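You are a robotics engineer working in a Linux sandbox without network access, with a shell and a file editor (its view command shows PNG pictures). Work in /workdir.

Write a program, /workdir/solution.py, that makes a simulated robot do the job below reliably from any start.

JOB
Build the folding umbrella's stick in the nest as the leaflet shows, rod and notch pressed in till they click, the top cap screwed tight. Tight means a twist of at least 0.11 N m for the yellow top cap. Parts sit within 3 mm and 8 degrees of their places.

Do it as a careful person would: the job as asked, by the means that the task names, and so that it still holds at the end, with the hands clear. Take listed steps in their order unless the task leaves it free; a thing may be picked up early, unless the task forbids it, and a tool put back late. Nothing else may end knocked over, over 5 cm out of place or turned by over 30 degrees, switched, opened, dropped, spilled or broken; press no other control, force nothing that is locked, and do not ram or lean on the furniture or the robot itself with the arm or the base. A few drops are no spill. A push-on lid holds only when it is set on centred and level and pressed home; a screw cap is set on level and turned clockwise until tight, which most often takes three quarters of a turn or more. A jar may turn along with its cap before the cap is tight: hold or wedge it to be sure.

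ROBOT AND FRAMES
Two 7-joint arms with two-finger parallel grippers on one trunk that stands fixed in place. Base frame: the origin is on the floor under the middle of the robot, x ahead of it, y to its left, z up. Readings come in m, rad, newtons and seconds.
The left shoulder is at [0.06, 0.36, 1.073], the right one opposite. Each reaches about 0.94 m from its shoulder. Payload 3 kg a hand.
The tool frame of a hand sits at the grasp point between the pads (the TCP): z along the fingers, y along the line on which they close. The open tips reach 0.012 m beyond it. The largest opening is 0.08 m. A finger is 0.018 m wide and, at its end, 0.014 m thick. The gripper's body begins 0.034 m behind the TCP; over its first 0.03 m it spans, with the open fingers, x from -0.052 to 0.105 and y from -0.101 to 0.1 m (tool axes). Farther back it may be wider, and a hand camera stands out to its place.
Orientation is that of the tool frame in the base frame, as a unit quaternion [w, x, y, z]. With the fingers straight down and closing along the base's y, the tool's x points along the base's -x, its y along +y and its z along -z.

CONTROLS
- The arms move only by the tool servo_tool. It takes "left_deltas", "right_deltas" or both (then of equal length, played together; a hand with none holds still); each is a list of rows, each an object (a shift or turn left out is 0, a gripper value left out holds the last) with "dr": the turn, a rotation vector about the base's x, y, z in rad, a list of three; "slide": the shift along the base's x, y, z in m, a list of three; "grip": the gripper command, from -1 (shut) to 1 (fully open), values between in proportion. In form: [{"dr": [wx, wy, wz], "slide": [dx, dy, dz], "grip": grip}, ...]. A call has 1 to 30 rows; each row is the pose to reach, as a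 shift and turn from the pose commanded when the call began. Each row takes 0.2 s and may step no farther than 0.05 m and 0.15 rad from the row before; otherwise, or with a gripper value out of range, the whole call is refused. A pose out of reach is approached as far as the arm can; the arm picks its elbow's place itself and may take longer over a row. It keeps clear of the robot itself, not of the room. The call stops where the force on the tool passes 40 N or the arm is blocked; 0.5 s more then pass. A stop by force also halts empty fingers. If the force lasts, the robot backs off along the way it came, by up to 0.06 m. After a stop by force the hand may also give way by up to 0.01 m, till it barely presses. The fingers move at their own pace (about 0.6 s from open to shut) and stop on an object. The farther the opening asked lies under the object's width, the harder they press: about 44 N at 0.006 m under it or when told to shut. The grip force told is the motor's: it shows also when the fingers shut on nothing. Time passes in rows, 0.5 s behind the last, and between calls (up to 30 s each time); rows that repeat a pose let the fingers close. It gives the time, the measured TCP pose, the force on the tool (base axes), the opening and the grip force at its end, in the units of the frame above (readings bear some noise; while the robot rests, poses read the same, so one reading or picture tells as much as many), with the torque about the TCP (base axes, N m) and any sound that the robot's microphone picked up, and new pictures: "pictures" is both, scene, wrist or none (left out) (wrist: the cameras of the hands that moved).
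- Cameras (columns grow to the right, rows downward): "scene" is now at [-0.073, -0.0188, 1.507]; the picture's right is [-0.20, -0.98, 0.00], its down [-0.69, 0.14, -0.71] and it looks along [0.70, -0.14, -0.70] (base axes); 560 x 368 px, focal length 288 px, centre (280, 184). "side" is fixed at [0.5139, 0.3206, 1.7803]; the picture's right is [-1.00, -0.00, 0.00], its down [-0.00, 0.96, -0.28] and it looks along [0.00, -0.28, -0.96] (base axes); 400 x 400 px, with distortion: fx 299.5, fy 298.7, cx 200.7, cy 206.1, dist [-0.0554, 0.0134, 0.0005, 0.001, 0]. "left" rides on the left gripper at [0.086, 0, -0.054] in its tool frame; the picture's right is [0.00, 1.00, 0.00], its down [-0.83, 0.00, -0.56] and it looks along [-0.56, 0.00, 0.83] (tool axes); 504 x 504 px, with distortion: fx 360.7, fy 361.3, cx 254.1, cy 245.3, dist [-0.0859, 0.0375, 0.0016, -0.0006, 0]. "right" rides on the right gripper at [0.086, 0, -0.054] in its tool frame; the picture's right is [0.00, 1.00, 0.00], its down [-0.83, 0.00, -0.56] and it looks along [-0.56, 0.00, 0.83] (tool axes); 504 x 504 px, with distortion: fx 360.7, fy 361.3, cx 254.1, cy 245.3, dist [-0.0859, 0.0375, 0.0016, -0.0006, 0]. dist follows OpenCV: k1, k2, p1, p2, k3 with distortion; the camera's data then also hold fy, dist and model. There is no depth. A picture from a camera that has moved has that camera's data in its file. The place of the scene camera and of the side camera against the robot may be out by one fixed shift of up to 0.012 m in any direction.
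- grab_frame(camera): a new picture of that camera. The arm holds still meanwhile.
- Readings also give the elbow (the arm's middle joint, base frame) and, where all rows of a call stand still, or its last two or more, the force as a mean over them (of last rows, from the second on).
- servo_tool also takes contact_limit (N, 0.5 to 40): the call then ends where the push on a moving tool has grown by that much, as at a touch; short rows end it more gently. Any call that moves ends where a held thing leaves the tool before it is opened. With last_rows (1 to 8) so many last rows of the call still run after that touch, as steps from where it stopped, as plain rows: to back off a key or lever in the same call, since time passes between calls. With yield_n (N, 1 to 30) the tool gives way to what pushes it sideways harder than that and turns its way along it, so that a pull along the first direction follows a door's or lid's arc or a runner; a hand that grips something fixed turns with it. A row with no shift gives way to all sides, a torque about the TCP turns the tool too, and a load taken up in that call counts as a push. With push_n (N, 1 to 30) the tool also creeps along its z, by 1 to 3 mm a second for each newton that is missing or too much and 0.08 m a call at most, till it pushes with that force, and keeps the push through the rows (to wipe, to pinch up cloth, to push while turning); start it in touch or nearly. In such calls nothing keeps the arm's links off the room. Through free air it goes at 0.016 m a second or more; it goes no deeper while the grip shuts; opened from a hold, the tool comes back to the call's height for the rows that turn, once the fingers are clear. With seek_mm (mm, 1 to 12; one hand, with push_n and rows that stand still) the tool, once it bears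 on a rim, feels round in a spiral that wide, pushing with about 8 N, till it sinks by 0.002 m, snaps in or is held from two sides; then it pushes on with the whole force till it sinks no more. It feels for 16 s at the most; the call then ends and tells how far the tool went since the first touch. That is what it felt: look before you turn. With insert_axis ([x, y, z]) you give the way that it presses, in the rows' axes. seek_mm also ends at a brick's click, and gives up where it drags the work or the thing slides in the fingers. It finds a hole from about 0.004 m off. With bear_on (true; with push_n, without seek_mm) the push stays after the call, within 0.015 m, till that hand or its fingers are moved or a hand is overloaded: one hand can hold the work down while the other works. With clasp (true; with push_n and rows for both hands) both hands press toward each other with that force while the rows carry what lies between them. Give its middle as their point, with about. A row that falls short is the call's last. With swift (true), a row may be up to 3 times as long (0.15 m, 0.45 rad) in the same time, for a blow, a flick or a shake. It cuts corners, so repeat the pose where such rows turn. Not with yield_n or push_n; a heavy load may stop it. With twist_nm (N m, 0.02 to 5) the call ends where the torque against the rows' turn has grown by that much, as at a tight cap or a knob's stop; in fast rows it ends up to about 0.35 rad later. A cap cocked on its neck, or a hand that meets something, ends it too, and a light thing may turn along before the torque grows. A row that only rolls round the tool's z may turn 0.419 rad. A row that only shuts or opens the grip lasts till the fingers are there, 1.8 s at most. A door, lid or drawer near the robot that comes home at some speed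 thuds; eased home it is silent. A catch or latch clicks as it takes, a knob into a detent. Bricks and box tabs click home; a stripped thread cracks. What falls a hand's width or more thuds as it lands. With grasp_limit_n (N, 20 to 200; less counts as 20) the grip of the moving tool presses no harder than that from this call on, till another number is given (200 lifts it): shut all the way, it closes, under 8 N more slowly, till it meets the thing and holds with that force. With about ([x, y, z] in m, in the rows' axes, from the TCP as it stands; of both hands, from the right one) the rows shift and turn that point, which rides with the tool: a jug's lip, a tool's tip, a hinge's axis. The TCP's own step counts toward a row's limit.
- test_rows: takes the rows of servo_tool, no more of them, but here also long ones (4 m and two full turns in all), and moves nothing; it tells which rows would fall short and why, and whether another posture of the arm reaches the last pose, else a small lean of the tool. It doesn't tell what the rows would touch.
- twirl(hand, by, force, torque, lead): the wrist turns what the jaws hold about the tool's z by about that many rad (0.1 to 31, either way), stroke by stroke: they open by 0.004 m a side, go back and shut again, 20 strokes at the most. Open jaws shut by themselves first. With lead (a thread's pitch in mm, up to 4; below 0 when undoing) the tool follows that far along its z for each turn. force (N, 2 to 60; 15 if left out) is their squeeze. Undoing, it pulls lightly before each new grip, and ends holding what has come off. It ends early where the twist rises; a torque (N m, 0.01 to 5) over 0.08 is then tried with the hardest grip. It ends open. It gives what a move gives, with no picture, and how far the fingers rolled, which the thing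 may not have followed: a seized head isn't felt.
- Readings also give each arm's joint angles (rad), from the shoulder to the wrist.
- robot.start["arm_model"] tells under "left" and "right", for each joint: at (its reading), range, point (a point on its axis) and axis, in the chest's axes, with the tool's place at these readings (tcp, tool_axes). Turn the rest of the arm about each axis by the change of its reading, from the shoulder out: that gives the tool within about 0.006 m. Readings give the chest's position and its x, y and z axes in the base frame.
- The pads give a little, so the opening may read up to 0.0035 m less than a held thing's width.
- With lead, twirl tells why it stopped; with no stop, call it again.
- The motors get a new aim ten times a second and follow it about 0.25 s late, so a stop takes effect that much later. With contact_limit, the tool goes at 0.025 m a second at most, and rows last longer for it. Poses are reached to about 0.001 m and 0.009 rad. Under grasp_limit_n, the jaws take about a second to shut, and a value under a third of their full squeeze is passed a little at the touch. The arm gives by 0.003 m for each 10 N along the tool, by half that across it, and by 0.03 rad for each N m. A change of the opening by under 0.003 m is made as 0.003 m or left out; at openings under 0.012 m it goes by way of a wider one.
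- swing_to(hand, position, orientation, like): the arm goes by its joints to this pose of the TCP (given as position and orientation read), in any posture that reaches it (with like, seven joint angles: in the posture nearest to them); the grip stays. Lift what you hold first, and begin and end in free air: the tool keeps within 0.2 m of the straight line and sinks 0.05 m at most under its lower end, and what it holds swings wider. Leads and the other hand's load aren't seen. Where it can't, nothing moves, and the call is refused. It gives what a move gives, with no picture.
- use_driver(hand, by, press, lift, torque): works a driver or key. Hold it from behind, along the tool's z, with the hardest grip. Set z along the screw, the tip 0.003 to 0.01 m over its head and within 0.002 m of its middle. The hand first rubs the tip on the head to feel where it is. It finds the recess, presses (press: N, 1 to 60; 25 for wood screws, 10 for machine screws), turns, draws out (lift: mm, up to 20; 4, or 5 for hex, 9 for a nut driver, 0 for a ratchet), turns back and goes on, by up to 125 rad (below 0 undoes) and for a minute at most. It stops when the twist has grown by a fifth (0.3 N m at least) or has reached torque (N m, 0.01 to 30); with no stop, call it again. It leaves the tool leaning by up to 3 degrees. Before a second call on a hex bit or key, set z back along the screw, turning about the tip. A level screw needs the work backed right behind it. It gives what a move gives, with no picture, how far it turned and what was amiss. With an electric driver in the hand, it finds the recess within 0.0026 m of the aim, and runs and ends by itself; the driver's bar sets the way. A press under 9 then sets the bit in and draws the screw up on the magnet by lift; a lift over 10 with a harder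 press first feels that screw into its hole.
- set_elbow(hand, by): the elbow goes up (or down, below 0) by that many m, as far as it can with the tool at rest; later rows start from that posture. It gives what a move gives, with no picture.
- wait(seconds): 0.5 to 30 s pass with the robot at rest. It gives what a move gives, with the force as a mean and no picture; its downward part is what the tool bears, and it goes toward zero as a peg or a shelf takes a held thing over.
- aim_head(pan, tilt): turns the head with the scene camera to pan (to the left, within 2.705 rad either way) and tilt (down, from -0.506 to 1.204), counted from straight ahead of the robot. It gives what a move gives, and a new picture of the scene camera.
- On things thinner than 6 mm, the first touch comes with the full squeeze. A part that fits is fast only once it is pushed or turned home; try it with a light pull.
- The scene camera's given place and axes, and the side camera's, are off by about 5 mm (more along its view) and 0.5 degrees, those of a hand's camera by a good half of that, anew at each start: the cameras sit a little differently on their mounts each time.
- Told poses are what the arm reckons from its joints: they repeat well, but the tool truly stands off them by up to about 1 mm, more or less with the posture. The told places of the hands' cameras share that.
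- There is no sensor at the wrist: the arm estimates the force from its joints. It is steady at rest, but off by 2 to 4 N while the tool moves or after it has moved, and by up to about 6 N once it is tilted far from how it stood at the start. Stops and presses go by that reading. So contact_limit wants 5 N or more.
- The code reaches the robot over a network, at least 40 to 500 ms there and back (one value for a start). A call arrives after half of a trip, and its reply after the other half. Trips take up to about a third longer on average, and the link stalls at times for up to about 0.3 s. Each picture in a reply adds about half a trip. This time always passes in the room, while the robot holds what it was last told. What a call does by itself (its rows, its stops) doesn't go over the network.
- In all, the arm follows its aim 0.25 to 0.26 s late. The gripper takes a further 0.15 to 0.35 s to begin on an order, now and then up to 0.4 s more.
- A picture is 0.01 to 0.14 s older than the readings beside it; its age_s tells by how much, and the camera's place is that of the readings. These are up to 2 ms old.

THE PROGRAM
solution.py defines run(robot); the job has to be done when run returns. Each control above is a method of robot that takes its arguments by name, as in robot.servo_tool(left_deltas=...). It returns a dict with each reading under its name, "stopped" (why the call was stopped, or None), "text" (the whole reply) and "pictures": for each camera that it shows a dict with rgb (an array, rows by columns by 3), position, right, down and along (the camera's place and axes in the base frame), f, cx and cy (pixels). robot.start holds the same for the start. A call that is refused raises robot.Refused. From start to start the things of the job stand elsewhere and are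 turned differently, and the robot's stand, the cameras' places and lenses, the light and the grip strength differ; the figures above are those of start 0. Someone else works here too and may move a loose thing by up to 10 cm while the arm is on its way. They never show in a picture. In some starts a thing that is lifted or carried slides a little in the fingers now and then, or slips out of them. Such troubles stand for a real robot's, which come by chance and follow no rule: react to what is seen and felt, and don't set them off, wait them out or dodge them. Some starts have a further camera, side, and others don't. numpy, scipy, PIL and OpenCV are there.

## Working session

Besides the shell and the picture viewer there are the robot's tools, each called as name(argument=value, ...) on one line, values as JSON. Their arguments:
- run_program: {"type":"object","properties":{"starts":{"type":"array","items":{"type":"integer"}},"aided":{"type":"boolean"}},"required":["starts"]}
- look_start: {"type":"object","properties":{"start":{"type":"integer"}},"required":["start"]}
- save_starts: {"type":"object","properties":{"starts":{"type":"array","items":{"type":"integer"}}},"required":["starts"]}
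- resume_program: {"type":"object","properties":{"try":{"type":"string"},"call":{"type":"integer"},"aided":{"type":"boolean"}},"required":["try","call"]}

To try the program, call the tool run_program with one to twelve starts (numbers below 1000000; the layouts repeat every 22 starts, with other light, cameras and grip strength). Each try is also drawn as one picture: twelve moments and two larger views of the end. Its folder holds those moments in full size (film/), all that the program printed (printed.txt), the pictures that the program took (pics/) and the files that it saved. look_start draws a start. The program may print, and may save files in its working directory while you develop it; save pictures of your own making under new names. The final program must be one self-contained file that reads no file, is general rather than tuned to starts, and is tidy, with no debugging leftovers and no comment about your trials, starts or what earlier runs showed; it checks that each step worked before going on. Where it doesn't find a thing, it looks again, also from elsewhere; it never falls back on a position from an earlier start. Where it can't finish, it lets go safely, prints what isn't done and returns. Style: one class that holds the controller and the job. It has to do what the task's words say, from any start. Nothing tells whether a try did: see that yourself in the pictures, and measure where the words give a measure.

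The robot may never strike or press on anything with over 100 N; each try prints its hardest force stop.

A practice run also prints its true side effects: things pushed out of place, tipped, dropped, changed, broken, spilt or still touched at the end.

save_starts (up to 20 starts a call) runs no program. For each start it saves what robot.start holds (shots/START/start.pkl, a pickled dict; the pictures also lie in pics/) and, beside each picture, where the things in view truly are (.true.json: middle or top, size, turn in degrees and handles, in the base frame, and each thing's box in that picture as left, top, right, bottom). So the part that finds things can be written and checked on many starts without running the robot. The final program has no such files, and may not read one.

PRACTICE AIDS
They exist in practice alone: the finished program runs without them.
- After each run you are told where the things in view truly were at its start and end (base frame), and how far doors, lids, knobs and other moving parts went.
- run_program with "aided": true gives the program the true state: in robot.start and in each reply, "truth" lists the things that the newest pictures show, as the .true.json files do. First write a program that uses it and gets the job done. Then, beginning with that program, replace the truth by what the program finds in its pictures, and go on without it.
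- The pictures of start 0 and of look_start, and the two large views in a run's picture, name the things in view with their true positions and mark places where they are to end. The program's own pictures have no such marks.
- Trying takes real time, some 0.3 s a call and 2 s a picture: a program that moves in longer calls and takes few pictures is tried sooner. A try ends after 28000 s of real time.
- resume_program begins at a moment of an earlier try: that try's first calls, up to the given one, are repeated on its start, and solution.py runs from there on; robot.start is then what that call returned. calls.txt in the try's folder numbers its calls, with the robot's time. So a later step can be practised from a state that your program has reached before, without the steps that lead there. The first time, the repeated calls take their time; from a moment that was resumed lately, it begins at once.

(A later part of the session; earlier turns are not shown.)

run_program(starts=[114,125,97,98,99,101,104,105,106,107,108,109])

```text
start 114: the program ran to its end; ended at 1103 s after 511 calls; force stops 0; side effects: none; picture: runs/065_start114/film.png
truly, at the start (base frame, m): yellow handle middle [0.794, -0.01, 0.743], turned -28.0 degrees; silver tube middle [0.723, -0.011, 0.784], turned -89.0 degrees; black tube middle [0.724, -0.071, 0.787], turned -89.0 degrees; blue runner middle [0.663, -0.185, 0.733], turned 91.0 degrees; white rosette middle [0.646, -0.072, 0.744], turned -89.0 degrees; thin inner rod middle [0.722, 0.049, 0.792], turned -89.0 degrees; grey notch middle [0.641, 0.118, 0.732], turned 109.0 degrees; yellow top cap middle [0.567, -0.045, 0.728], turned -26.0 degrees; handle nest middle [0.72, 0.18, 0.736], turned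 -90.0 degrees; stick parts board middle [0.683, -0.041, 0.737], turned -89.0 degrees; stick leaflet middle [0.681, 0.5, 0.853], turned -88.0 degrees
truly, at the end (base frame, m): yellow handle middle [0.72, 0.179, 0.761], turned -30.0 degrees; silver tube middle [0.72, 0.179, 0.836], turned -80.0 degrees; black tube middle [0.72, 0.179, 0.846], turned -116.0 degrees; blue runner middle [0.72, 0.179, 0.815], turned -116.0 degrees; white rosette middle [0.719, 0.18, 0.911], turned -24.0 degrees; thin inner rod middle [0.72, 0.179, 0.822], turned -119.0 degrees; grey notch middle [0.72, 0.179, 0.906], turned -162.0 degrees; yellow top cap middle [0.719, 0.179, 0.921], turned -10.0 degrees; stick leaflet middle [0.681, 0.5, 0.853], turned -88.0 degrees
truly, parts that move: handle of the blue end nippers turns from 0 (shut) to 15 (open) degrees: 15 at the start, 15 to 15 on the way, 15 at the end; stretcher turns from 0 (shut) to 165 (open) degrees: 0 at the start, 0 to 0 on the way, 0 at the end; stretcher turns from 0 (shut) to 165 (open) degrees: 0 at the start, 0 to 0 on the way, 0 at the end; stretcher turns from 0 (shut) to 165 (open) degrees: 0 at the start, 0 to 0 on the way, 0 at the end; stretcher turns from 0 (shut) to 165 (open) degrees: 0 at the start, 0 to 0 on the way, 0 at the end; stretcher turns from 0 (shut) to 165 (open) degrees: 0 at the start, 0 to 0 on the way, 0 at the end; spare end of the long tie wire turns from -130 (shut) to 130 (open) degrees: 0 at the start, 0 to 0 on the way, 0 at the end; spare end of the long tie wire turns from -130 (shut) to 130 (open) degrees: 0 at the start, 0 to 0 on the way, 0 at the end
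Trying again: the handle is no longer where it was.
Trying again: the handle is no longer in the left hand.
The stick is built and its cap is tight.

start 125: the program ran to its end; ended at 1126 s after 522 calls; force stops 0; side effects: none; picture: runs/065_start125/film.png
truly, at the start (base frame, m): yellow handle middle [0.626, -0.292, 0.755], turned -13.0 degrees; silver tube middle [0.692, -0.155, 0.784], turned -91.0 degrees; black tube middle [0.691, -0.215, 0.787], turned -91.0 degrees; blue runner middle [0.698, -0.38, 0.738], turned 68.0 degrees; white rosette middle [0.613, -0.214, 0.744], turned -91.0 degrees; thin inner rod middle [0.693, -0.095, 0.792], turned -91.0 degrees; grey notch middle [0.743, -0.145, 0.736], turned 7.0 degrees; yellow top cap middle [0.691, -0.036, 0.731], turned -153.0 degrees; stick leaflet middle [0.652, 0.366, 0.853], turned -91.0 degrees; handle nest middle [0.67, 0.03, 0.736], turned -90.0 degrees; stretcher middle [0.778, 0.189, 0.721], turned to 0.0 degrees (shut 0.0, open 165.0); stretcher middle [0.796, 0.185, 0.721], turned to 0.0 degrees (shut 0.0, open 165.0); stretcher middle [0.812, 0.181, 0.721], turned to 0.0 degrees (shut 0.0, open 165.0); stretcher middle [0.83, 0.189, 0.721], turned to 0.0 degrees (shut 0.0, open 165.0); stretcher middle [0.846, 0.185, 0.721], turned to 0.0 degrees (shut 0.0, open 165.0); umbrella rib middle [0.775, 0.333, 0.721], turned -90.0 degrees
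truly, at the end (base frame, m): yellow handle middle [0.67, 0.03, 0.761], turned 9.0 degrees; silver tube middle [0.67, 0.03, 0.836], turned -90.0 degrees; black tube middle [0.669, 0.03, 0.846], turned -90.0 degrees; blue runner middle [0.669, 0.03, 0.816], turned 111.0 degrees; white rosette middle [0.669, 0.03, 0.911], turned -166.0 degrees; thin inner rod middle [0.67, 0.03, 0.822], turned -95.0 degrees; grey notch middle [0.669, 0.03, 0.906], turned 72.0 degrees; yellow top cap middle [0.669, 0.03, 0.921], turned 105.0 degrees; stick leaflet middle [0.652, 0.366, 0.853], turned -91.0 degrees
truly, parts that move: stretcher turns from 0 (shut) to 165 (open) degrees: 0 at the start, 0 to 0 on the way, 0 at the end; stretcher turns from 0 (shut) to 165 (open) degrees: 0 at the start, 0 to 0 on the way, 0 at the end; stretcher turns from 0 (shut) to 165 (open) degrees: 0 at the start, 0 to 0 on the way, 0 at the end; stretcher turns from 0 (shut) to 165 (open) degrees: 0 at the start, 0 to 0 on the way, 0 at the end; stretcher turns from 0 (shut) to 165 (open) degrees: 0 at the start, 0 to 0 on the way, 0 at the end; handle of the blue end nippers turns from 0 (shut) to 15 (open) degrees: 15 at the start, 15 to 15 on the way, 15 at the end; spare end of the long tie wire turns from -130 (shut) to 130 (open) degrees: 0 at the start, 0 to 0 on the way, 0 at the end; spare end of the long tie wire turns from -130 (shut) to 130 (open) degrees: 0 at the start, 0 to 0 on the way, 0 at the end
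Trying again: the runner was not found.
The stick is built and its cap is tight.

start 97: the program ran to its end; ended at 861 s after 403 calls; force stops 0; side effects: none; picture: runs/065_start97/film.png
truly, at the start (base frame, m): yellow handle middle [0.703, 0.103, 0.744], turned 164.0 degrees; silver tube middle [0.7, -0.021, 0.784], turned -89.0 degrees; black tube middle [0.701, -0.081, 0.787], turned -89.0 degrees; blue runner middle [0.733, -0.138, 0.75], turned -63.0 degrees; white rosette middle [0.623, -0.082, 0.744], turned -89.0 degrees; thin inner rod middle [0.7, 0.039, 0.792], turned -89.0 degrees; grey notch middle [0.616, -0.222, 0.735], turned -32.0 degrees; yellow top cap middle [0.536, -0.211, 0.728], turned -41.0 degrees; handle nest middle [0.67, 0.18, 0.736], turned -90.0 degrees; stick parts board middle [0.661, -0.052, 0.737], turned -89.0 degrees; stick leaflet middle [0.621, 0.469, 0.853], turned -90.0 degrees; stretcher middle [0.778, 0.339, 0.721], turned to 0.0 degrees (shut 0.0, open 165.0); single notch middle [0.855, 0.17, 0.726], turned -90.0 degrees; stretcher middle [0.796, 0.335, 0.721], turned to 0.0 degrees (shut 0.0, open 165.0); single notch middle [0.855, 0.125, 0.726], turned -75.0 degrees; single notch middle [0.855, 0.08, 0.726], turned -60.0 degrees
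truly, at the end (base frame, m): yellow handle middle [0.671, 0.18, 0.761], turned 100.0 degrees; silver tube middle [0.671, 0.18, 0.836], turned 4.0 degrees; black tube middle [0.671, 0.18, 0.846], turned 0.0 degrees; blue runner middle [0.671, 0.18, 0.816], turned -17.0 degrees; white rosette middle [0.671, 0.18, 0.911], turned -106.0 degrees; grey notch middle [0.671, 0.18, 0.906], turned -3.0 degrees; yellow top cap middle [0.671, 0.18, 0.922], turned 31.0 degrees; stick leaflet middle [0.621, 0.469, 0.853], turned -90.0 degrees
truly, parts that move: stretcher turns from 0 (shut) to 165 (open) degrees: 0 at the start, 0 to 0 on the way, 0 at the end; stretcher turns from 0 (shut) to 165 (open) degrees: 0 at the start, 0 to 0 on the way, 0 at the end; handle of the blue end nippers turns from 0 (shut) to 15 (open) degrees: 15 at the start, 15 to 15 on the way, 15 at the end; stretcher turns from 0 (shut) to 165 (open) degrees: 0 at the start, 0 to 0 on the way, 0 at the end; stretcher turns from 0 (shut) to 165 (open) degrees: 0 at the start, 0 to 0 on the way, 0 at the end; stretcher turns from 0 (shut) to 165 (open) degrees: 0 at the start, 0 to 0 on the way, 0 at the end; stretcher turns from 0 (shut) to 165 (open) degrees: 0 at the start, 0 to 0 on the way, 0 at the end; desk fan vanes turns from 0 (shut) to 180 (open) degrees: 0 at the start, 0 to 0 on the way, 0 at the end
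The stick is built and its cap is tight.

start 98: the program ran to its end; ended at 830 s after 372 calls; force stops 0; side effects: none; picture: runs/065_start98/film.png
truly, at the start (base frame, m): yellow handle middle [0.621, -0.2, 0.743], turned 104.0 degrees; silver tube middle [0.803, -0.129, 0.784], turned -86.0 degrees; black tube middle [0.807, -0.189, 0.787], turned -86.0 degrees; blue runner middle [0.791, -0.307, 0.738], turned -143.0 degrees; white rosette middle [0.729, -0.194, 0.744], turned -86.0 degrees; thin inner rod middle [0.8, -0.069, 0.792], turned -86.0 degrees; grey notch middle [0.665, -0.095, 0.735], turned 32.0 degrees; yellow top cap middle [0.692, -0.302, 0.728], turned 79.0 degrees; stick leaflet middle [0.737, 0.404, 0.853], turned -92.0 degrees; handle nest middle [0.77, 0.08, 0.736], turned -90.0 degrees; stretcher middle [0.878, 0.239, 0.721], turned to 0.0 degrees (shut 0.0, open 165.0); stick parts board middle [0.765, -0.161, 0.737], turned -86.0 degrees; stretcher middle [0.896, 0.235, 0.721], turned to 0.0 degrees (shut 0.0, open 165.0); stretcher middle [0.912, 0.231, 0.721], turned to 0.0 degrees (shut 0.0, open 165.0)
truly, at the end (base frame, m): yellow handle middle [0.77, 0.079, 0.761], turned 179.0 degrees; silver tube middle [0.77, 0.079, 0.836], turned -135.0 degrees; black tube middle [0.77, 0.079, 0.846], turned -63.0 degrees; blue runner middle [0.77, 0.079, 0.815], turned -135.0 degrees; white rosette middle [0.769, 0.079, 0.911], turned -79.0 degrees; thin inner rod middle [0.77, 0.079, 0.822], turned -89.0 degrees; grey notch middle [0.77, 0.079, 0.906], turned -19.0 degrees; yellow top cap middle [0.77, 0.079, 0.921], turned 19.0 degrees; stick leaflet middle [0.737, 0.404, 0.853], turned -92.0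 degrees
truly, parts that move: stretcher turns from 0 (shut) to 165 (open) degrees: 0 at the start, 0 to 0 on the way, 0 at the end; stretcher turns from 0 (shut) to 165 (open) degrees: 0 at the start, 0 to 0 on the way, 0 at the end; stretcher turns from 0 (shut) to 165 (open) degrees: 0 at the start, 0 to 0 on the way, 0 at the end; handle of the blue end nippers turns from 0 (shut) to 15 (open) degrees: 15 at the start, 15 to 15 on the way, 15 at the end; stretcher turns from 0 (shut) to 165 (open) degrees: 0 at the start, 0 to 0 on the way, 0 at the end; stretcher turns from 0 (shut) to 165 (open) degrees: 0 at the start, 0 to 0 on the way, 0 at the end; spare end of the long tie wire turns from -130 (shut) to 130 (open) degrees: 0 at the start, 0 to 0 on the way, 0 at the end; spare end of the long tie wire turns from -130 (shut) to 130 (open) degrees: 0 at the start, 0 to 0 on the way, 0 at the end
The stick is built and its cap is tight.

start 99: the program ran to its end; ended at 889 s after 395 calls; force stops 0; side effects: none; picture: runs/065_start99/film.png
truly, at the start (base frame, m): yellow handle middle [0.581, -0.02, 0.743], turned -128.0 degrees; silver tube middle [0.73, -0.02, 0.784], turned -90.0 degrees; black tube middle [0.73, -0.08, 0.787], turned -90.0 degrees; blue runner middle [0.778, -0.006, 0.738], turned 75.0 degrees; white rosette middle [0.652, -0.08, 0.744], turned -90.0 degrees; thin inner rod middle [0.73, 0.04, 0.792], turned -90.0 degrees; grey notch middle [0.74, 0.091, 0.735], turned 58.0 degrees; yellow top cap middle [0.731, -0.197, 0.728], turned 38.0 degrees; handle nest middle [0.72, 0.18, 0.736], turned -90.0 degrees; stick parts board middle [0.69, -0.05, 0.737], turned -90.0 degrees; stick leaflet middle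 [0.688, 0.514, 0.853], turned -93.0 degrees; stretcher middle [0.828, 0.339, 0.721], turned to 0.0 degrees (shut 0.0, open 165.0); handle of the blue end nippers middle [0.854, -0.093, 0.725], turned to 15.0 degrees (shut 0.0, open 15.0); stretcher middle [0.846, 0.335, 0.721], turned to 0.0 degrees (shut 0.0, open 165.0); blue end nippers middle [0.872, -0.1, 0.725], turned -118.0 degrees; stretcher middle [0.862, 0.331, 0.721], turned to 0.0 degrees (shut 0.0, open 165.0)
truly, at the end (base frame, m): yellow handle middle [0.721, 0.18, 0.761], turned -156.0 degrees; silver tube middle [0.721, 0.18, 0.836], turned -89.0 degrees; black tube middle [0.721, 0.181, 0.846], turned -53.0 degrees; blue runner middle [0.721, 0.181, 0.816], turned 111.0 degrees; white rosette middle [0.721, 0.181, 0.911], turned -58.0 degrees; thin inner rod middle [0.721, 0.18, 0.822], turned -75.0 degrees; grey notch middle [0.721, 0.181, 0.906], turned -35.0 degrees; yellow top cap middle [0.721, 0.181, 0.921], turned -52.0 degrees; stick leaflet middle [0.688, 0.514, 0.853], turned -93.0 degrees
truly, parts that move: stretcher turns from 0 (shut) to 165 (open) degrees: 0 at the start, 0 to 0 on the way, 0 at the end; handle of the blue end nippers turns from 0 (shut) to 15 (open) degrees: 15 at the start, 15 to 15 on the way, 15 at the end; stretcher turns from 0 (shut) to 165 (open) degrees: 0 at the start, 0 to 0 on the way, 0 at the end; stretcher turns from 0 (shut) to 165 (open) degrees: 0 at the start, 0 to 0 on the way, 0 at the end; stretcher turns from 0 (shut) to 165 (open) degrees: 0 at the start, 0 to 0 on the way, 0 at the end; stretcher turns from 0 (shut) to 165 (open) degrees: 0 at the start, 0 to 0 on the way, 0 at the end; spare end of the long tie wire turns from -130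 (shut) to 130 (open) degrees: 0 at the start, 0 to 0 on the way, 0 at the end; spare end of the long tie wire turns from -130 (shut) to 130 (open) degrees: 0 at the start, 0 to 0 on the way, 0 at the end
The stick is built and its cap is tight.

start 101: the program ran to its end; ended at 954 s after 405 calls; force stops 0; side effects: none; picture: runs/065_start101/film.png
truly, at the start (base frame, m): yellow handle middle [0.636, 0.141, 0.743], turned -4.0 degrees; silver tube middle [0.68, 0.03, 0.784], turned -90.0 degrees; black tube middle [0.68, -0.03, 0.787], turned -90.0 degrees; blue runner middle [0.606, -0.14, 0.738], turned -155.0 degrees; white rosette middle [0.602, -0.03, 0.744], turned -90.0 degrees; thin inner rod middle [0.68, 0.09, 0.792], turned -90.0 degrees; grey notch middle [0.746, -0.117, 0.735], turned 53.0 degrees; yellow top cap middle [0.524, 0.1, 0.728], turned 95.0 degrees; stick leaflet middle [0.638, 0.521, 0.853], turned -90.0 degrees; handle nest middle [0.67, 0.23, 0.736], turned -90.0 degrees; stick parts board middle [0.64, 0.0, 0.737], turned -90.0 degrees; handle of the blue end nippers middle [0.804, -0.043, 0.725], turned to 15.0 degrees (shut 0.0, open 15.0); blue end nippers middle [0.822, -0.05, 0.725], turned -118.0 degrees; stretcher middle [0.778, 0.389, 0.721], turned to 0.0 degrees (shut 0.0, open 165.0); stretcher middle [0.796, 0.385, 0.721], turned to 0.0 degrees (shut 0.0, open 165.0); stretcher middle [0.812, 0.381, 0.721], turned to 0.0 degrees (shut 0.0, open 165.0)
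truly, at the end (base frame, m): yellow handle middle [0.67, 0.23, 0.761], turned 82.0 degrees; silver tube middle [0.67, 0.229, 0.836], turned -16.0 degrees; black tube middle [0.67, 0.229, 0.846], turned -52.0 degrees; blue runner middle [0.67, 0.229, 0.815], turned -88.0 degrees; white rosette middle [0.67, 0.229, 0.911], turned -33.0 degrees; grey notch middle [0.67, 0.229, 0.906], turned 61.0 degrees; yellow top cap middle [0.67, 0.229, 0.921], turned 86.0 degrees; stick leaflet middle [0.638, 0.521, 0.853], turned -90.0 degrees
truly, parts that move: handle of the blue end nippers turns from 0 (shut) to 15 (open) degrees: 15 at the start, 15 to 15 on the way, 15 at the end; stretcher turns from 0 (shut) to 165 (open) degrees: 0 at the start, 0 to 0 on the way, 0 at the end; stretcher turns from 0 (shut) to 165 (open) degrees: 0 at the start, 0 to 0 on the way, 0 at the end; stretcher turns from 0 (shut) to 165 (open) degrees: 0 at the start, 0 to 0 on the way, 0 at the end; stretcher turns from 0 (shut) to 165 (open) degrees: 0 at the start, 0 to 0 on the way, 0 at the end; stretcher turns from 0 (shut) to 165 (open) degrees: 0 at the start, 0 to 0 on the way, 0 at the end; long tie wire turns from -130 (shut) to 130 (open) degrees: 0 at the start, 0 to 0 on the way, 0 at the end; long tie wire turns from -130 (shut) to 130 (open) degrees: 0 at the start, 0 to 0 on the way, 0 at the end
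The stick is built and its cap is tight.

start 104: the program ran to its end; ended at 863 s after 388 calls; force stops 0; side effects: none; picture: runs/065_start104/film.png
truly, at the start (base frame, m): yellow handle middle [0.757, -0.062, 0.743], turned -71.0 degrees; silver tube middle [0.695, -0.051, 0.784], turned -82.0 degrees; black tube middle [0.704, -0.111, 0.787], turned -82.0 degrees; blue runner middle [0.66, -0.225, 0.738], turned -10.0 degrees; white rosette middle [0.627, -0.122, 0.744], turned -82.0 degrees; thin inner rod middle [0.686, 0.008, 0.792], turned -82.0 degrees; grey notch middle [0.519, -0.223, 0.735], turned 172.0 degrees; yellow top cap middle [0.548, -0.074, 0.728], turned -87.0 degrees; handle nest middle [0.67, 0.13, 0.736], turned -90.0 degrees; stick parts board middle [0.66, -0.087, 0.737], turned -82.0 degrees; stick leaflet middle [0.631, 0.459, 0.853], turned -94.0 degrees; stretcher middle [0.778, 0.289, 0.721], turned to 0.0 degrees (shut 0.0, open 165.0); handle of the blue end nippers middle [0.804, -0.143, 0.725], turned to 15.0 degrees (shut 0.0, open 15.0); stretcher middle [0.796, 0.285, 0.721], turned to 0.0 degrees (shut 0.0, open 165.0); stretcher middle [0.812, 0.281, 0.721], turned to 0.0 degrees (shut 0.0, open 165.0); blue end nippers middle [0.822, -0.15, 0.725], turned -118.0 degrees
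truly, at the end (base frame, m): yellow handle middle [0.67, 0.13, 0.761], turned 2.0 degrees; silver tube middle [0.67, 0.129, 0.836], turned -111.0 degrees; black tube middle [0.669, 0.129, 0.846], turned -75.0 degrees; blue runner middle [0.669, 0.129, 0.816], turned 10.0 degrees; white rosette middle [0.669, 0.13, 0.911], turned -92.0 degrees; thin inner rod middle [0.67, 0.13, 0.822], turned -112.0 degrees; grey notch middle [0.669, 0.13, 0.906], turned 161.0 degrees; yellow top cap middle [0.669, 0.13, 0.921], turned -131.0 degrees; stick leaflet middle [0.631, 0.459, 0.853], turned -94.0 degrees
truly, parts that move: stretcher turns from 0 (shut) to 165 (open) degrees: 0 at the start, 0 to 0 on the way, 0 at the end; handle of the blue end nippers turns from 0 (shut) to 15 (open) degrees: 15 at the start, 15 to 15 on the way, 15 at the end; stretcher turns from 0 (shut) to 165 (open) degrees: 0 at the start, 0 to 0 on the way, 0 at the end; stretcher turns from 0 (shut) to 165 (open) degrees: 0 at the start, 0 to 0 on the way, 0 at the end; stretcher turns from 0 (shut) to 165 (open) degrees: 0 at the start, 0 to 0 on the way, 0 at the end; stretcher turns from 0 (shut) to 165 (open) degrees: 0 at the start, 0 to 0 on the way, 0 at the end; stretcher turns from 0 (shut) to 165 (open) degrees: 0 at the start, 0 to 0 on the way, 0 at the end; desk fan vanes turns from 0 (shut) to 180 (open) degrees: 0 at the start, 0 to 0 on the way, 0 at the end
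The stick is built and its cap is tight.

start 105: the program ran to its end; ended at 908 s after 416 calls; force stops 0; side effects: none; picture: runs/065_start105/film.png
truly, at the start (base frame, m): yellow handle middle [0.661, 0.166, 0.743], turned 90.0 degrees; silver tube middle [0.78, 0.03, 0.784], turned -90.0 degrees; black tube middle [0.78, -0.03, 0.787], turned -90.0 degrees; blue runner middle [0.846, -0.113, 0.738], turned 59.0 degrees; white rosette middle [0.702, -0.03, 0.744], turned -90.0 degrees; thin inner rod middle [0.78, 0.09, 0.792], turned -90.0 degrees; grey notch middle [0.636, -0.108, 0.735], turned -165.0 degrees; yellow top cap middle [0.768, -0.173, 0.728], turned -161.0 degrees; handle nest middle [0.77, 0.23, 0.736], turned -90.0 degrees; stick leaflet middle [0.735, 0.563, 0.853], turned -93.0 degrees; stretcher middle [0.878, 0.389, 0.721], turned to 0.0 degrees (shut 0.0, open 165.0); stick parts board middle [0.74, 0.0, 0.737], turned -90.0 degrees; stretcher middle [0.896, 0.385, 0.721], turned to 0.0 degrees (shut 0.0, open 165.0); stretcher middle [0.912, 0.381, 0.721], turned to 0.0 degrees (shut 0.0, open 165.0); single notch middle [0.955, 0.22, 0.726], turned -90.0 degrees; stretcher middle [0.93, 0.389, 0.721], turned to 0.0 degrees (shut 0.0, open 165.0)
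truly, at the end (base frame, m): yellow handle middle [0.77, 0.23, 0.761], turned 120.0 degrees; silver tube middle [0.771, 0.23, 0.836], turned -103.0 degrees; black tube middle [0.77, 0.23, 0.846], turned -67.0 degrees; blue runner middle [0.77, 0.23, 0.815], turned 113.0 degrees; white rosette middle [0.77, 0.23, 0.911], turned -89.0 degrees; grey notch middle [0.77, 0.23, 0.906], turned -162.0 degrees; yellow top cap middle [0.77, 0.23, 0.921], turned -110.0 degrees; stick leaflet middle [0.735, 0.563, 0.853], turned -93.0 degrees
truly, parts that move: stretcher turns from 0 (shut) to 165 (open) degrees: 0 at the start, 0 to 0 on the way, 0 at the end; stretcher turns from 0 (shut) to 165 (open) degrees: 0 at the start, 0 to 0 on the way, 0 at the end; stretcher turns from 0 (shut) to 165 (open) degrees: 0 at the start, 0 to 0 on the way, 0 at the end; stretcher turns from 0 (shut) to 165 (open) degrees: 0 at the start, 0 to 0 on the way, 0 at the end; handle of the blue end nippers turns from 0 (shut) to 15 (open) degrees: 15 at the start, 15 to 15 on the way, 15 at the end; spare end of the long tie wire turns from -130 (shut) to 130 (open) degrees: 0 at the start, 0 to 0 on the way, 0 at the end; spare end of the long tie wire turns from -130 (shut) to 130 (open) degrees: 0 at the start, 0 to 0 on the way, 0 at the end; spare end of the long tie wire turns from -130 (shut) to 130 (open) degrees: 0 at the start, 0 to 0 on the way, 0 at the end
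The stick is built and its cap is tight.

start 106: the program ran to its end; ended at 1081 s after 477 calls; force stops 0; side effects: none; picture: runs/065_start106/film.png
truly, at the start (base frame, m): yellow handle middle [0.641, -0.161, 0.743], turned 12.0 degrees; silver tube middle [0.805, -0.123, 0.784], turned -97.0 degrees; black tube middle [0.798, -0.182, 0.787], turned -97.0 degrees; blue runner middle [0.709, -0.318, 0.738], turned 158.0 degrees; white rosette middle [0.72, -0.172, 0.744], turned -97.0 degrees; thin inner rod middle [0.813, -0.063, 0.792], turned -97.0 degrees; grey notch middle [0.619, -0.254, 0.735], turned 176.0 degrees; yellow top cap middle [0.832, -0.28, 0.728], turned 49.0 degrees; handle nest middle [0.77, 0.08, 0.736], turned -90.0 degrees; stick leaflet middle [0.721, 0.379, 0.853], turned -89.0 degrees; stick parts board middle [0.762, -0.147, 0.737], turned -97.0 degrees; stretcher middle [0.878, 0.239, 0.721], turned to 0.0 degrees (shut 0.0, open 165.0); stretcher middle [0.896, 0.235, 0.721], turned to 0.0 degrees (shut 0.0, open 165.0); stretcher middle [0.912, 0.231, 0.721], turned to 0.0 degrees (shut 0.0, open 165.0)
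truly, at the end (base frame, m): yellow handle middle [0.77, 0.08, 0.761], turned 119.0 degrees; silver tube middle [0.77, 0.08, 0.836], turned -101.0 degrees; black tube middle [0.77, 0.08, 0.846], turned -65.0 degrees; blue runner middle [0.77, 0.08, 0.816], turned -145.0 degrees; white rosette middle [0.77, 0.08, 0.911], turned -85.0 degrees; thin inner rod middle [0.77, 0.08, 0.822], turned 164.0 degrees; grey notch middle [0.77, 0.08, 0.906], turned 176.0 degrees; yellow top cap middle [0.77, 0.08, 0.921], turned 81.0 degrees; stick leaflet middle [0.721, 0.379, 0.853], turned -89.0 degrees
truly, parts that move: stretcher turns from 0 (shut) to 165 (open) degrees: 0 at the start, 0 to 0 on the way, 0 at the end; stretcher turns from 0 (shut) to 165 (open) degrees: 0 at the start, 0 to 0 on the way, 0 at the end; stretcher turns from 0 (shut) to 165 (open) degrees: 0 at the start, 0 to 0 on the way, 0 at the end; handle of the blue end nippers turns from 0 (shut) to 15 (open) degrees: 15 at the start, 15 to 15 on the way, 15 at the end; spare end of the long tie wire turns from -130 (shut) to 130 (open) degrees: 0 at the start, 0 to 0 on the way, 0 at the end; spare end of the long tie wire turns from -130 (shut) to 130 (open) degrees: 0 at the start, 0 to 0 on the way, 0 at the end; spare end of the long tie wire turns from -130 (shut) to 130 (open) degrees: 0 at the start, 0 to 0 on the way, 0 at the end; spare end of the long tie wire turns from -130 (shut) to 130 (open) degrees: 0 at the start, 0 to 0 on the way, 0 at the end
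Trying again: the right arm was stopped: stopped (right hand): the held thing left the tool; the commanded pose is now the measured one.
The stick is built and its cap is tight.

start 107: the program ran to its end; ended at 1017 s after 422 calls; force stops 0; side effects: none; picture: runs/065_start107/film.png
truly, at the start (base frame, m): yellow handle middle [0.601, -0.375, 0.736], turned 174.0 degrees; silver tube middle [0.682, -0.168, 0.784], turned -89.0 degrees; black tube middle [0.682, -0.228, 0.787], turned -89.0 degrees; blue runner middle [0.738, -0.271, 0.733], turned 178.0 degrees; white rosette middle [0.604, -0.229, 0.744], turned -89.0 degrees; thin inner rod middle [0.681, -0.108, 0.792], turned -89.0 degrees; grey notch middle [0.728, -0.1, 0.736], turned 69.0 degrees; yellow top cap middle [0.525, -0.125, 0.728], turned 84.0 degrees; handle nest middle [0.67, 0.03, 0.736], turned -90.0 degrees; stick leaflet middle [0.63, 0.348, 0.853], turned -86.0 degrees; stretcher middle [0.778, 0.189, 0.721], turned to 0.0 degrees (shut 0.0, open 165.0); stretcher middle [0.796, 0.185, 0.721], turned to 0.0 degrees (shut 0.0, open 165.0); stretcher middle [0.812, 0.181, 0.721], turned to 0.0 degrees (shut 0.0, open 165.0); stretcher middle [0.83, 0.189, 0.721], turned to 0.0 degrees (shut 0.0, open 165.0); stretcher middle [0.846, 0.185, 0.721], turned to 0.0 degrees (shut 0.0, open 165.0); stretcher middle [0.864, 0.181, 0.721], turned to 0.0 degrees (shut 0.0, open 165.0)
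truly, at the end (base frame, m): yellow handle middle [0.67, 0.03, 0.761], turned -104.0 degrees; black tube middle [0.671, 0.03, 0.846], turned -71.0 degrees; blue runner middle [0.671, 0.03, 0.816], turned -86.0 degrees; white rosette middle [0.671, 0.03, 0.911], turned -116.0 degrees; grey notch middle [0.671, 0.03, 0.906], turned 122.0 degrees; yellow top cap middle [0.671, 0.03, 0.921], turned -11.0 degrees; stick leaflet middle [0.63, 0.348, 0.853], turned -86.0 degrees
truly, parts that move: stretcher turns from 0 (shut) to 165 (open) degrees: 0 at the start, 0 to 0 on the way, 0 at the end; stretcher turns from 0 (shut) to 165 (open) degrees: 0 at the start, 0 to 0 on the way, 0 at the end; stretcher turns from 0 (shut) to 165 (open) degrees: 0 at the start, 0 to 0 on the way, 0 at the end; stretcher turns from 0 (shut) to 165 (open) degrees: 0 at the start, 0 to 0 on the way, 0 at the end; stretcher turns from 0 (shut) to 165 (open) degrees: 0 at the start, 0 to 0 on the way, 0 at the end; stretcher turns from 0 (shut) to 165 (open) degrees: 0 at the start, 0 to 0 on the way, 0 at the end; handle of the blue end nippers turns from 0 (shut) to 15 (open) degrees: 15 at the start, 15 to 15 on the way, 15 at the end; stretcher turns from 0 (shut) to 165 (open) degrees: 0 at the start, 0 to 0 on the way, 0 at the end
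The stick is built and its cap is tight.

start 108: the program ran to its end; ended at 952 s after 430 calls; force stops 0; side effects: none; picture: runs/065_start108/film.png
truly, at the start (base frame, m): yellow handle middle [0.651, -0.32, 0.736], turned 2.0 degrees; silver tube middle [0.68, -0.12, 0.784], turned -90.0 degrees; black tube middle [0.68, -0.18, 0.787], turned -90.0 degrees; blue runner middle [0.74, -0.034, 0.738], turned -124.0 degrees; white rosette middle [0.602, -0.18, 0.744], turned -90.0 degrees; thin inner rod middle [0.68, -0.06, 0.792], turned -90.0 degrees; grey notch middle [0.529, -0.05, 0.735], turned 113.0 degrees; yellow top cap middle [0.729, -0.108, 0.728], turned -169.0 degrees; handle nest middle [0.67, 0.08, 0.736], turned -90.0 degrees; stick parts board middle [0.64, -0.15, 0.737], turned -90.0 degrees; stick leaflet middle [0.619, 0.41, 0.853], turned -92.0 degrees; handle of the blue end nippers middle [0.804, -0.193, 0.725], turned to 15.0 degrees (shut 0.0, open 15.0); stretcher middle [0.778, 0.239, 0.721], turned to 0.0 degrees (shut 0.0, open 165.0); blue end nippers middle [0.822, -0.2, 0.725], turned -118.0 degrees; stretcher middle [0.796, 0.235, 0.721], turned to 0.0 degrees (shut 0.0, open 165.0); stretcher middle [0.812, 0.231, 0.721], turned to 0.0 degrees (shut 0.0, open 165.0)
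truly, at the end (base frame, m): yellow handle middle [0.67, 0.08, 0.761], turned 145.0 degrees; silver tube middle [0.67, 0.079, 0.836], turned -86.0 degrees; black tube middle [0.67, 0.079, 0.846], turned -86.0 degrees; blue runner middle [0.669, 0.079, 0.816], turned -130.0 degrees; white rosette middle [0.669, 0.08, 0.911], turned -132.0 degrees; thin inner rod middle [0.67, 0.08, 0.822], turned -107.0 degrees; grey notch middle [0.669, 0.079, 0.906], turned 94.0 degrees; yellow top cap middle [0.669, 0.079, 0.921], turned -117.0 degrees; stick leaflet middle [0.619, 0.41, 0.853], turned -92.0 degrees
truly, parts that move: handle of the blue end nippers turns from 0 (shut) to 15 (open) degrees: 15 at the start, 15 to 15 on the way, 15 at the end; stretcher turns from 0 (shut) to 165 (open) degrees: 0 at the start, 0 to 0 on the way, 0 at the end; stretcher turns from 0 (shut) to 165 (open) degrees: 0 at the start, 0 to 0 on the way, 0 at the end; stretcher turns from 0 (shut) to 165 (open) degrees: 0 at the start, 0 to 0 on the way, 0 at the end; stretcher turns from 0 (shut) to 165 (open) degrees: 0 at the start, 0 to 0 on the way, 0 at the end; stretcher turns from 0 (shut) to 165 (open) degrees: 0 at the start, 0 to 0 on the way, 0 at the end; desk fan vanes turns from 0 (shut) to 180 (open) degrees: 0 at the start, 0 to 0 on the way, 0 at the end; stretcher turns from 0 (shut) to 165 (open) degrees: 0 at the start, 0 to 0 on the way, 0 at the end
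The stick is built and its cap is tight.

start 109: the program ran to its end; ended at 1008 s after 398 calls; force stops 0; side effects: none; picture: runs/065_start109/film.png
truly, at the start (base frame, m): yellow handle middle [0.779, 0.086, 0.743], turned -77.0 degrees; silver tube middle [0.73, -0.02, 0.784], turned -90.0 degrees; black tube middle [0.73, -0.08, 0.787], turned -90.0 degrees; blue runner middle [0.593, -0.186, 0.738], turned -91.0 degrees; white rosette middle [0.652, -0.08, 0.744], turned -90.0 degrees; thin inner rod middle [0.73, 0.04, 0.792], turned -90.0 degrees; grey notch middle [0.593, 0.059, 0.735], turned 39.0 degrees; yellow top cap middle [0.785, -0.124, 0.728], turned -19.0 degrees; stick leaflet middle [0.689, 0.478, 0.853], turned -96.0 degrees; stick parts board middle [0.69, -0.05, 0.737], turned -90.0 degrees; handle nest middle [0.72, 0.18, 0.736], turned -90.0 degrees; stretcher middle [0.828, 0.339, 0.721], turned to 0.0 degrees (shut 0.0, open 165.0); stretcher middle [0.846, 0.335, 0.721], turned to 0.0 degrees (shut 0.0, open 165.0); handle of the blue end nippers middle [0.854, -0.093, 0.725], turned to 15.0 degrees (shut 0.0, open 15.0); umbrella rib middle [0.825, 0.483, 0.721], turned -90.0 degrees; stretcher middle [0.862, 0.331, 0.721], turned to 0.0 degrees (shut 0.0, open 165.0)
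truly, at the end (base frame, m): yellow handle middle [0.721, 0.18, 0.761], turned -6.0 degrees; silver tube middle [0.721, 0.18, 0.836], turned 15.0 degrees; black tube middle [0.721, 0.18, 0.846], turned -21.0 degrees; blue runner middle [0.721, 0.18, 0.816], turned -7.0 degrees; white rosette middle [0.721, 0.18, 0.911], turned -107.0 degrees; grey notch middle [0.721, 0.181, 0.906], turned -1.0 degrees; yellow top cap middle [0.721, 0.181, 0.921], turned -12.0 degrees; stick leaflet middle [0.689, 0.478, 0.853], turned -96.0 degrees
truly, parts that move: stretcher turns from 0 (shut) to 165 (open) degrees: 0 at the start, 0 to 0 on the way, 0 at the end; stretcher turns from 0 (shut) to 165 (open) degrees: 0 at the start, 0 to 0 on the way, 0 at the end; handle of the blue end nippers turns from 0 (shut) to 15 (open) degrees: 15 at the start, 15 to 15 on the way, 15 at the end; stretcher turns from 0 (shut) to 165 (open) degrees: 0 at the start, 0 to 0 on the way, 0 at the end; stretcher turns from 0 (shut) to 165 (open) degrees: 0 at the start, 0 to 0 on the way, 0 at the end; stretcher turns from 0 (shut) to 165 (open) degrees: 0 at the start, 0 to 0 on the way, 0 at the end; stretcher turns from 0 (shut) to 165 (open) degrees: 0 at the start, 0 to 0 on the way, 0 at the end; long tie wire turns from -130 (shut) to 130 (open) degrees: 0 at the start, 0 to 0 on the way, 0 at the end
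The stick is built and its cap is tight.
```

```bash
cd /workdir; ls runs/064_start103 | head; sed -n '60,175p' runs/064_start103/calls.txt | cut -c1-150
```

```text
calls.txt
film
film.png
pics
printed.txt
solution.py
60 129.6 s swing_to
61 130.9 s swing_to
62 131.9 s swing_to
63 134.4 s servo_tool
64 135.6 s servo_tool
65 139.7 s swing_to
66 142.9 s swing_to
67 143.8 s servo_tool
68 145.8 s servo_tool
69 147.0 s servo_tool
70 148.9 s servo_tool
71 150.4 s servo_tool
72 152.2 s servo_tool
73 153.2 s servo_tool
74 157.9 s swing_to
75 161.1 s swing_to
76 162.8 s servo_tool
77 164.0 s swing_to
78 166.3 s swing_to
79 167.4 s swing_to
80 168.4 s servo_tool
81 170.0 s servo_tool
82 172.2 s servo_tool
83 173.8 s servo_tool
84 175.8 s servo_tool
85 177.2 s swing_to
86 178.4 s swing_to
87 180.8 s servo_tool
88 182.1 s servo_tool
89 185.5 s swing_to
90 187.5 s swing_to
91 189.2 s swing_to
92 190.7 s swing_to
93 191.8 s swing_to
94 192.8 s servo_tool
95 195.0 s servo_tool
96 196.3 s servo_tool
97 197.7 s servo_tool
98 199.1 s servo_tool
99 200.3 s servo_tool
100 203.0 s swing_to
101 204.5 s swing_to
102 206.7 s swing_to
103 207.7 s servo_tool
104 209.6 s servo_tool
105 210.6 s servo_tool
106 212.6 s servo_tool
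107 213.8 s servo_tool
108 215.3 s servo_tool
109 216.6 s servo_tool
110 217.8 s servo_tool
111 219.3 s servo_tool
112 220.6 s servo_tool
113 221.8 s servo_tool
114 223.3 s servo_tool
115 224.6 s servo_tool
116 225.8 s servo_tool
117 227.4 s servo_tool
118 228.7 s servo_tool
119 229.9 s servo_tool
120 231.5 s servo_tool
121 232.8 s servo_tool
122 233.9 s servo_tool
123 235.3 s servo_tool
124 236.6 s servo_tool
125 237.8 s servo_tool
126 239.3 s servo_tool
127 240.7 s servo_tool
128 241.9 s servo_tool
129 247.2 s swing_to
130 249.7 s swing_to
131 252.4 s swing_to
132 255.1 s swing_to
133 257.7 s swing_to
134 259.2 s swing_to
135 260.2 s servo_tool
136 262.3 s servo_tool
137 263.5 s servo_tool
138 265.0 s servo_tool
139 266.4 s servo_tool
140 267.6 s servo_tool
141 268.9 s servo_tool
142 270.2 s servo_tool
143 271.4 s servo_tool
144 273.0 s servo_tool
145 274.3 s servo_tool
146 275.6 s servo_tool
147 277.1 s servo_tool
148 278.4 s servo_tool
149 279.6 s servo_tool
150 281.1 s servo_tool
151 282.4 s servo_tool
152 283.6 s servo_tool
153 285.1 s servo_tool
154 286.4 s servo_tool
155 287.6 s servo_tool
156 289.3 s servo_tool
157 290.8 s servo_tool
158 293.4 s swing_to
159 296.1 s swing_to
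160 299.4 s swing_to
161 302.1 s swing_to
162 304.0 s swing_to
163 305.4 s swing_to
164 306.6 s swing_to
165 307.9 s swing_to
166 312.3 s servo_tool
167 313.8 s servo_tool
168 315.6 s servo_tool
169 318.3 s swing_to
170 320.1 s swing_to
171 322.4 s swing_to
172 324.8 s swing_to
173 326.5 s servo_tool
174 330.6 s swing_to
175 334.2 s swing_to
```

```bash
cd /workdir && md5sum solution.py v/final_e.py && wc -l solution.py && ls -d runs/064* runs/065* && ls runs/065_start103 | head -20 && grep -n "open(\|truth\|np.save\|imwrite\|pickle" solution.py
```

```text
287b4b8c277d6edffa62cdab0b8b6670  solution.py
287b4b8c277d6edffa62cdab0b8b6670  v/final_e.py
1719 solution.py
runs/064_start100
runs/064_start102
runs/064_start103
runs/064_start88
runs/064_start89
runs/064_start90
runs/064_start91
runs/064_start92
runs/064_start93
runs/064_start94
runs/064_start95
runs/064_start96
runs/065_start101
runs/065_start104
runs/065_start105
runs/065_start106
runs/065_start107
runs/065_start108
runs/065_start109
runs/065_start114
runs/065_start125
runs/065_start97
runs/065_start98
runs/065_start99ls: cannot access 'runs/065_start103': No such file or directory
```

```bash
cd /workdir && for d in runs/064* runs/065*; do echo "== $d"; cat $d/printed.txt | tail -12; done
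```

```text
== runs/064_start100
The stick is built and its cap is tight.
== runs/064_start102
Trying again: the handle is no longer where it was.
The stick is built and its cap is tight.
== runs/064_start103
Trying again: the rod does not go into its place.
Trying again: the left arm was stopped: stopped (left hand): the held thing left the tool; the commanded pose is now the measured one.
Trying again: the runner is no longer in the right hand.
The stick is built and its cap is tight.
== runs/064_start88
The stick is built and its cap is tight.
== runs/064_start89
Trying again: the fingers met something on their way to the cap.
The stick is built and its cap is tight.
== runs/064_start90
The stick is built and its cap is tight.
== runs/064_start91
The stick is built and its cap is tight.
== runs/064_start92
The stick is built and its cap is tight.
== runs/064_start93
The stick is built and its cap is tight.
== runs/064_start94
The stick is built and its cap is tight.
== runs/064_start95
The stick is built and its cap is tight.
== runs/064_start96
Trying again: the left arm was stopped: stopped (left hand): the held thing left the tool; the commanded pose is now the measured one.
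The stick is built and its cap is tight.
== runs/065_start101
The stick is built and its cap is tight.
== runs/065_start104
The stick is built and its cap is tight.
== runs/065_start105
The stick is built and its cap is tight.
== runs/065_start106
Trying again: the right arm was stopped: stopped (right hand): the held thing left the tool; the commanded pose is now the measured one.
The stick is built and its cap is tight.
== runs/065_start107
The stick is built and its cap is tight.
== runs/065_start108
The stick is built and its cap is tight.
== runs/065_start109
The stick is built and its cap is tight.
== runs/065_start114
Trying again: the handle is no longer where it was.
Trying again: the handle is no longer in the left hand.
The stick is built and its cap is tight.
== runs/065_start125
Trying again: the runner was not found.
The stick is built and its cap is tight.
== runs/065_start97
The stick is built and its cap is tight.
== runs/065_start98
The stick is built and its cap is tight.
== runs/065_start99
The stick is built and its cap is tight.
```

```bash
cd /workdir && ls runs/064_start103 runs/064_start103/film runs/065_start114; python3 -c "
import ast;ast.parse(open('solution.py').read());print('ok')"; sed -n 1,40p solution.py; grep -n "^class \|^def " solution.py
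```

```text
runs/064_start103:
calls.txt
film
film.png
pics
printed.txt
solution.py

runs/064_start103/film:
00_0s.png
01_51s.png
02_106s.png
03_150s.png
04_238s.png
05_331s.png
06_526s.png
07_728s.png
08_897s.png
09_1060s.png
10_1314s.png
11_1537s.png

runs/065_start114:
calls.txt
film
film.png
pics
printed.txt
solution.py
ok
"""Builds the folding umbrella's stick in its nest, in the order of the leaflet.

Every part is a solid of revolution. It is found by its colour, and its pose is measured by laying
its outline over the edges in the hand cameras' pictures. Grasps, views and paths are chosen with a
model of the arms and of what stands on the bench. While one hand holds a part over the stick, the
other looks on from the side; at the end it holds the notch while the cap is screwed on.

Lengths are in m and angles in rad, but the tables of shapes are in mm.
"""
import contextlib
import itertools
from types import SimpleNamespace as Record

import cv2
import numpy as np
from scipy.spatial.distance import cdist
from scipy.spatial.transform import Rotation

MM = 0.001
X, Y, Z = np.eye(3)
OTHER = {"left": "right", "right": "left"}
SIDE = {"left": 1.0, "right": -1.0}
WIDE_OPEN = 0.08
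SAFE_HEIGHT = 0.99  # the hands stay above this till the bench has been seen
SPARE_OPENING = 0.010  # the fingers pass a part with this much more than its width
APPROACH = 0.05  # a hand takes its last look from this far over a part
FEEL_STEP = 0.002  # rows that end on the bench are this short, so that the touch is gentle
HOVER = 0.014  # a part is lined up this far over the one that it goes onto
CAP_GRIP = 0.014  # height of the turning hand's TCP over the cap's foot
SKIRT_GRIP = 0.003  # the middle of the holding hand's pads is this far under the notch's foot
TWIRL_OPENING = 0.04  # the fingers open this far between strokes on the cap
PITCH = 0.0008  # of the cap's thread
THREAD = 0.0032  # the cap comes down this far as it is screwed on
SKIRT_WIDTH = 0.0196  # of the notch, where it is held against the cap's turning
TIGHT = 0.16  # the twist that the cap has to withstand, N m
CAP_SQUEEZE = 25  # N; with this the fingers slide round a tight cap before they can harm its thread
USUAL_LIGHT = 0.1  # the median of a well exposed picture, as a share of white
OVERVIEW = {"left": [(0.58, 0.02), (0.66, 0.24)], "right": [(0.72, -0.08), (0.56, -0.18), (0.68, -0.32)]}

# Boxes round the hand in tool axes: x, y and z from and to, then the room to keep round each.
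58:def unit(v):
62:def turn(rotvec):
67:def turn_between(R_from, R_to):
72:def axes_from(z, y):
79:def axes_along(z):
84:def bearing(azimuth, elevation=0.0):
91:def angle_between(a, b):
95:def rotated(R, v):
100:def grid(*values):
105:def spaced(low, high, step):
109:def balls(centres, radius):
114:def to_light(rgb):
120:def from_light(light):
124:def hand_boxes(opening):
130:def box_skin(box, step):
137:def circle_marks(radius, z, x=0.0, y=0.0):
144:def line_marks(corners, step=2 * MM):
154:def lathe(profile, x=0.0, y=0.0):
163:def shape(profile=(), circles=(), lines=(), line_step=2, posts=(), cover=()):
177:def rectangle(x, y):
181:def slab(x, y):
186:def a_frame():
218:def body(name, p, axis=Z, R=None):
224:def carried(thing, p, R):
229:def seen_from(thing, p, R):
234:def on_axis(thing, share):
239:def flipped(thing):
243:def cover_of(thing):
248:def freedom(slides=(), turns=()):
275:def part(onto, seat, width, grips, colour="new", core=3.5, span=9, hole=0, clicks=False, let_go=None):
298:def stack(names):
309:class StickBuilder:
1718:def run(robot):
```

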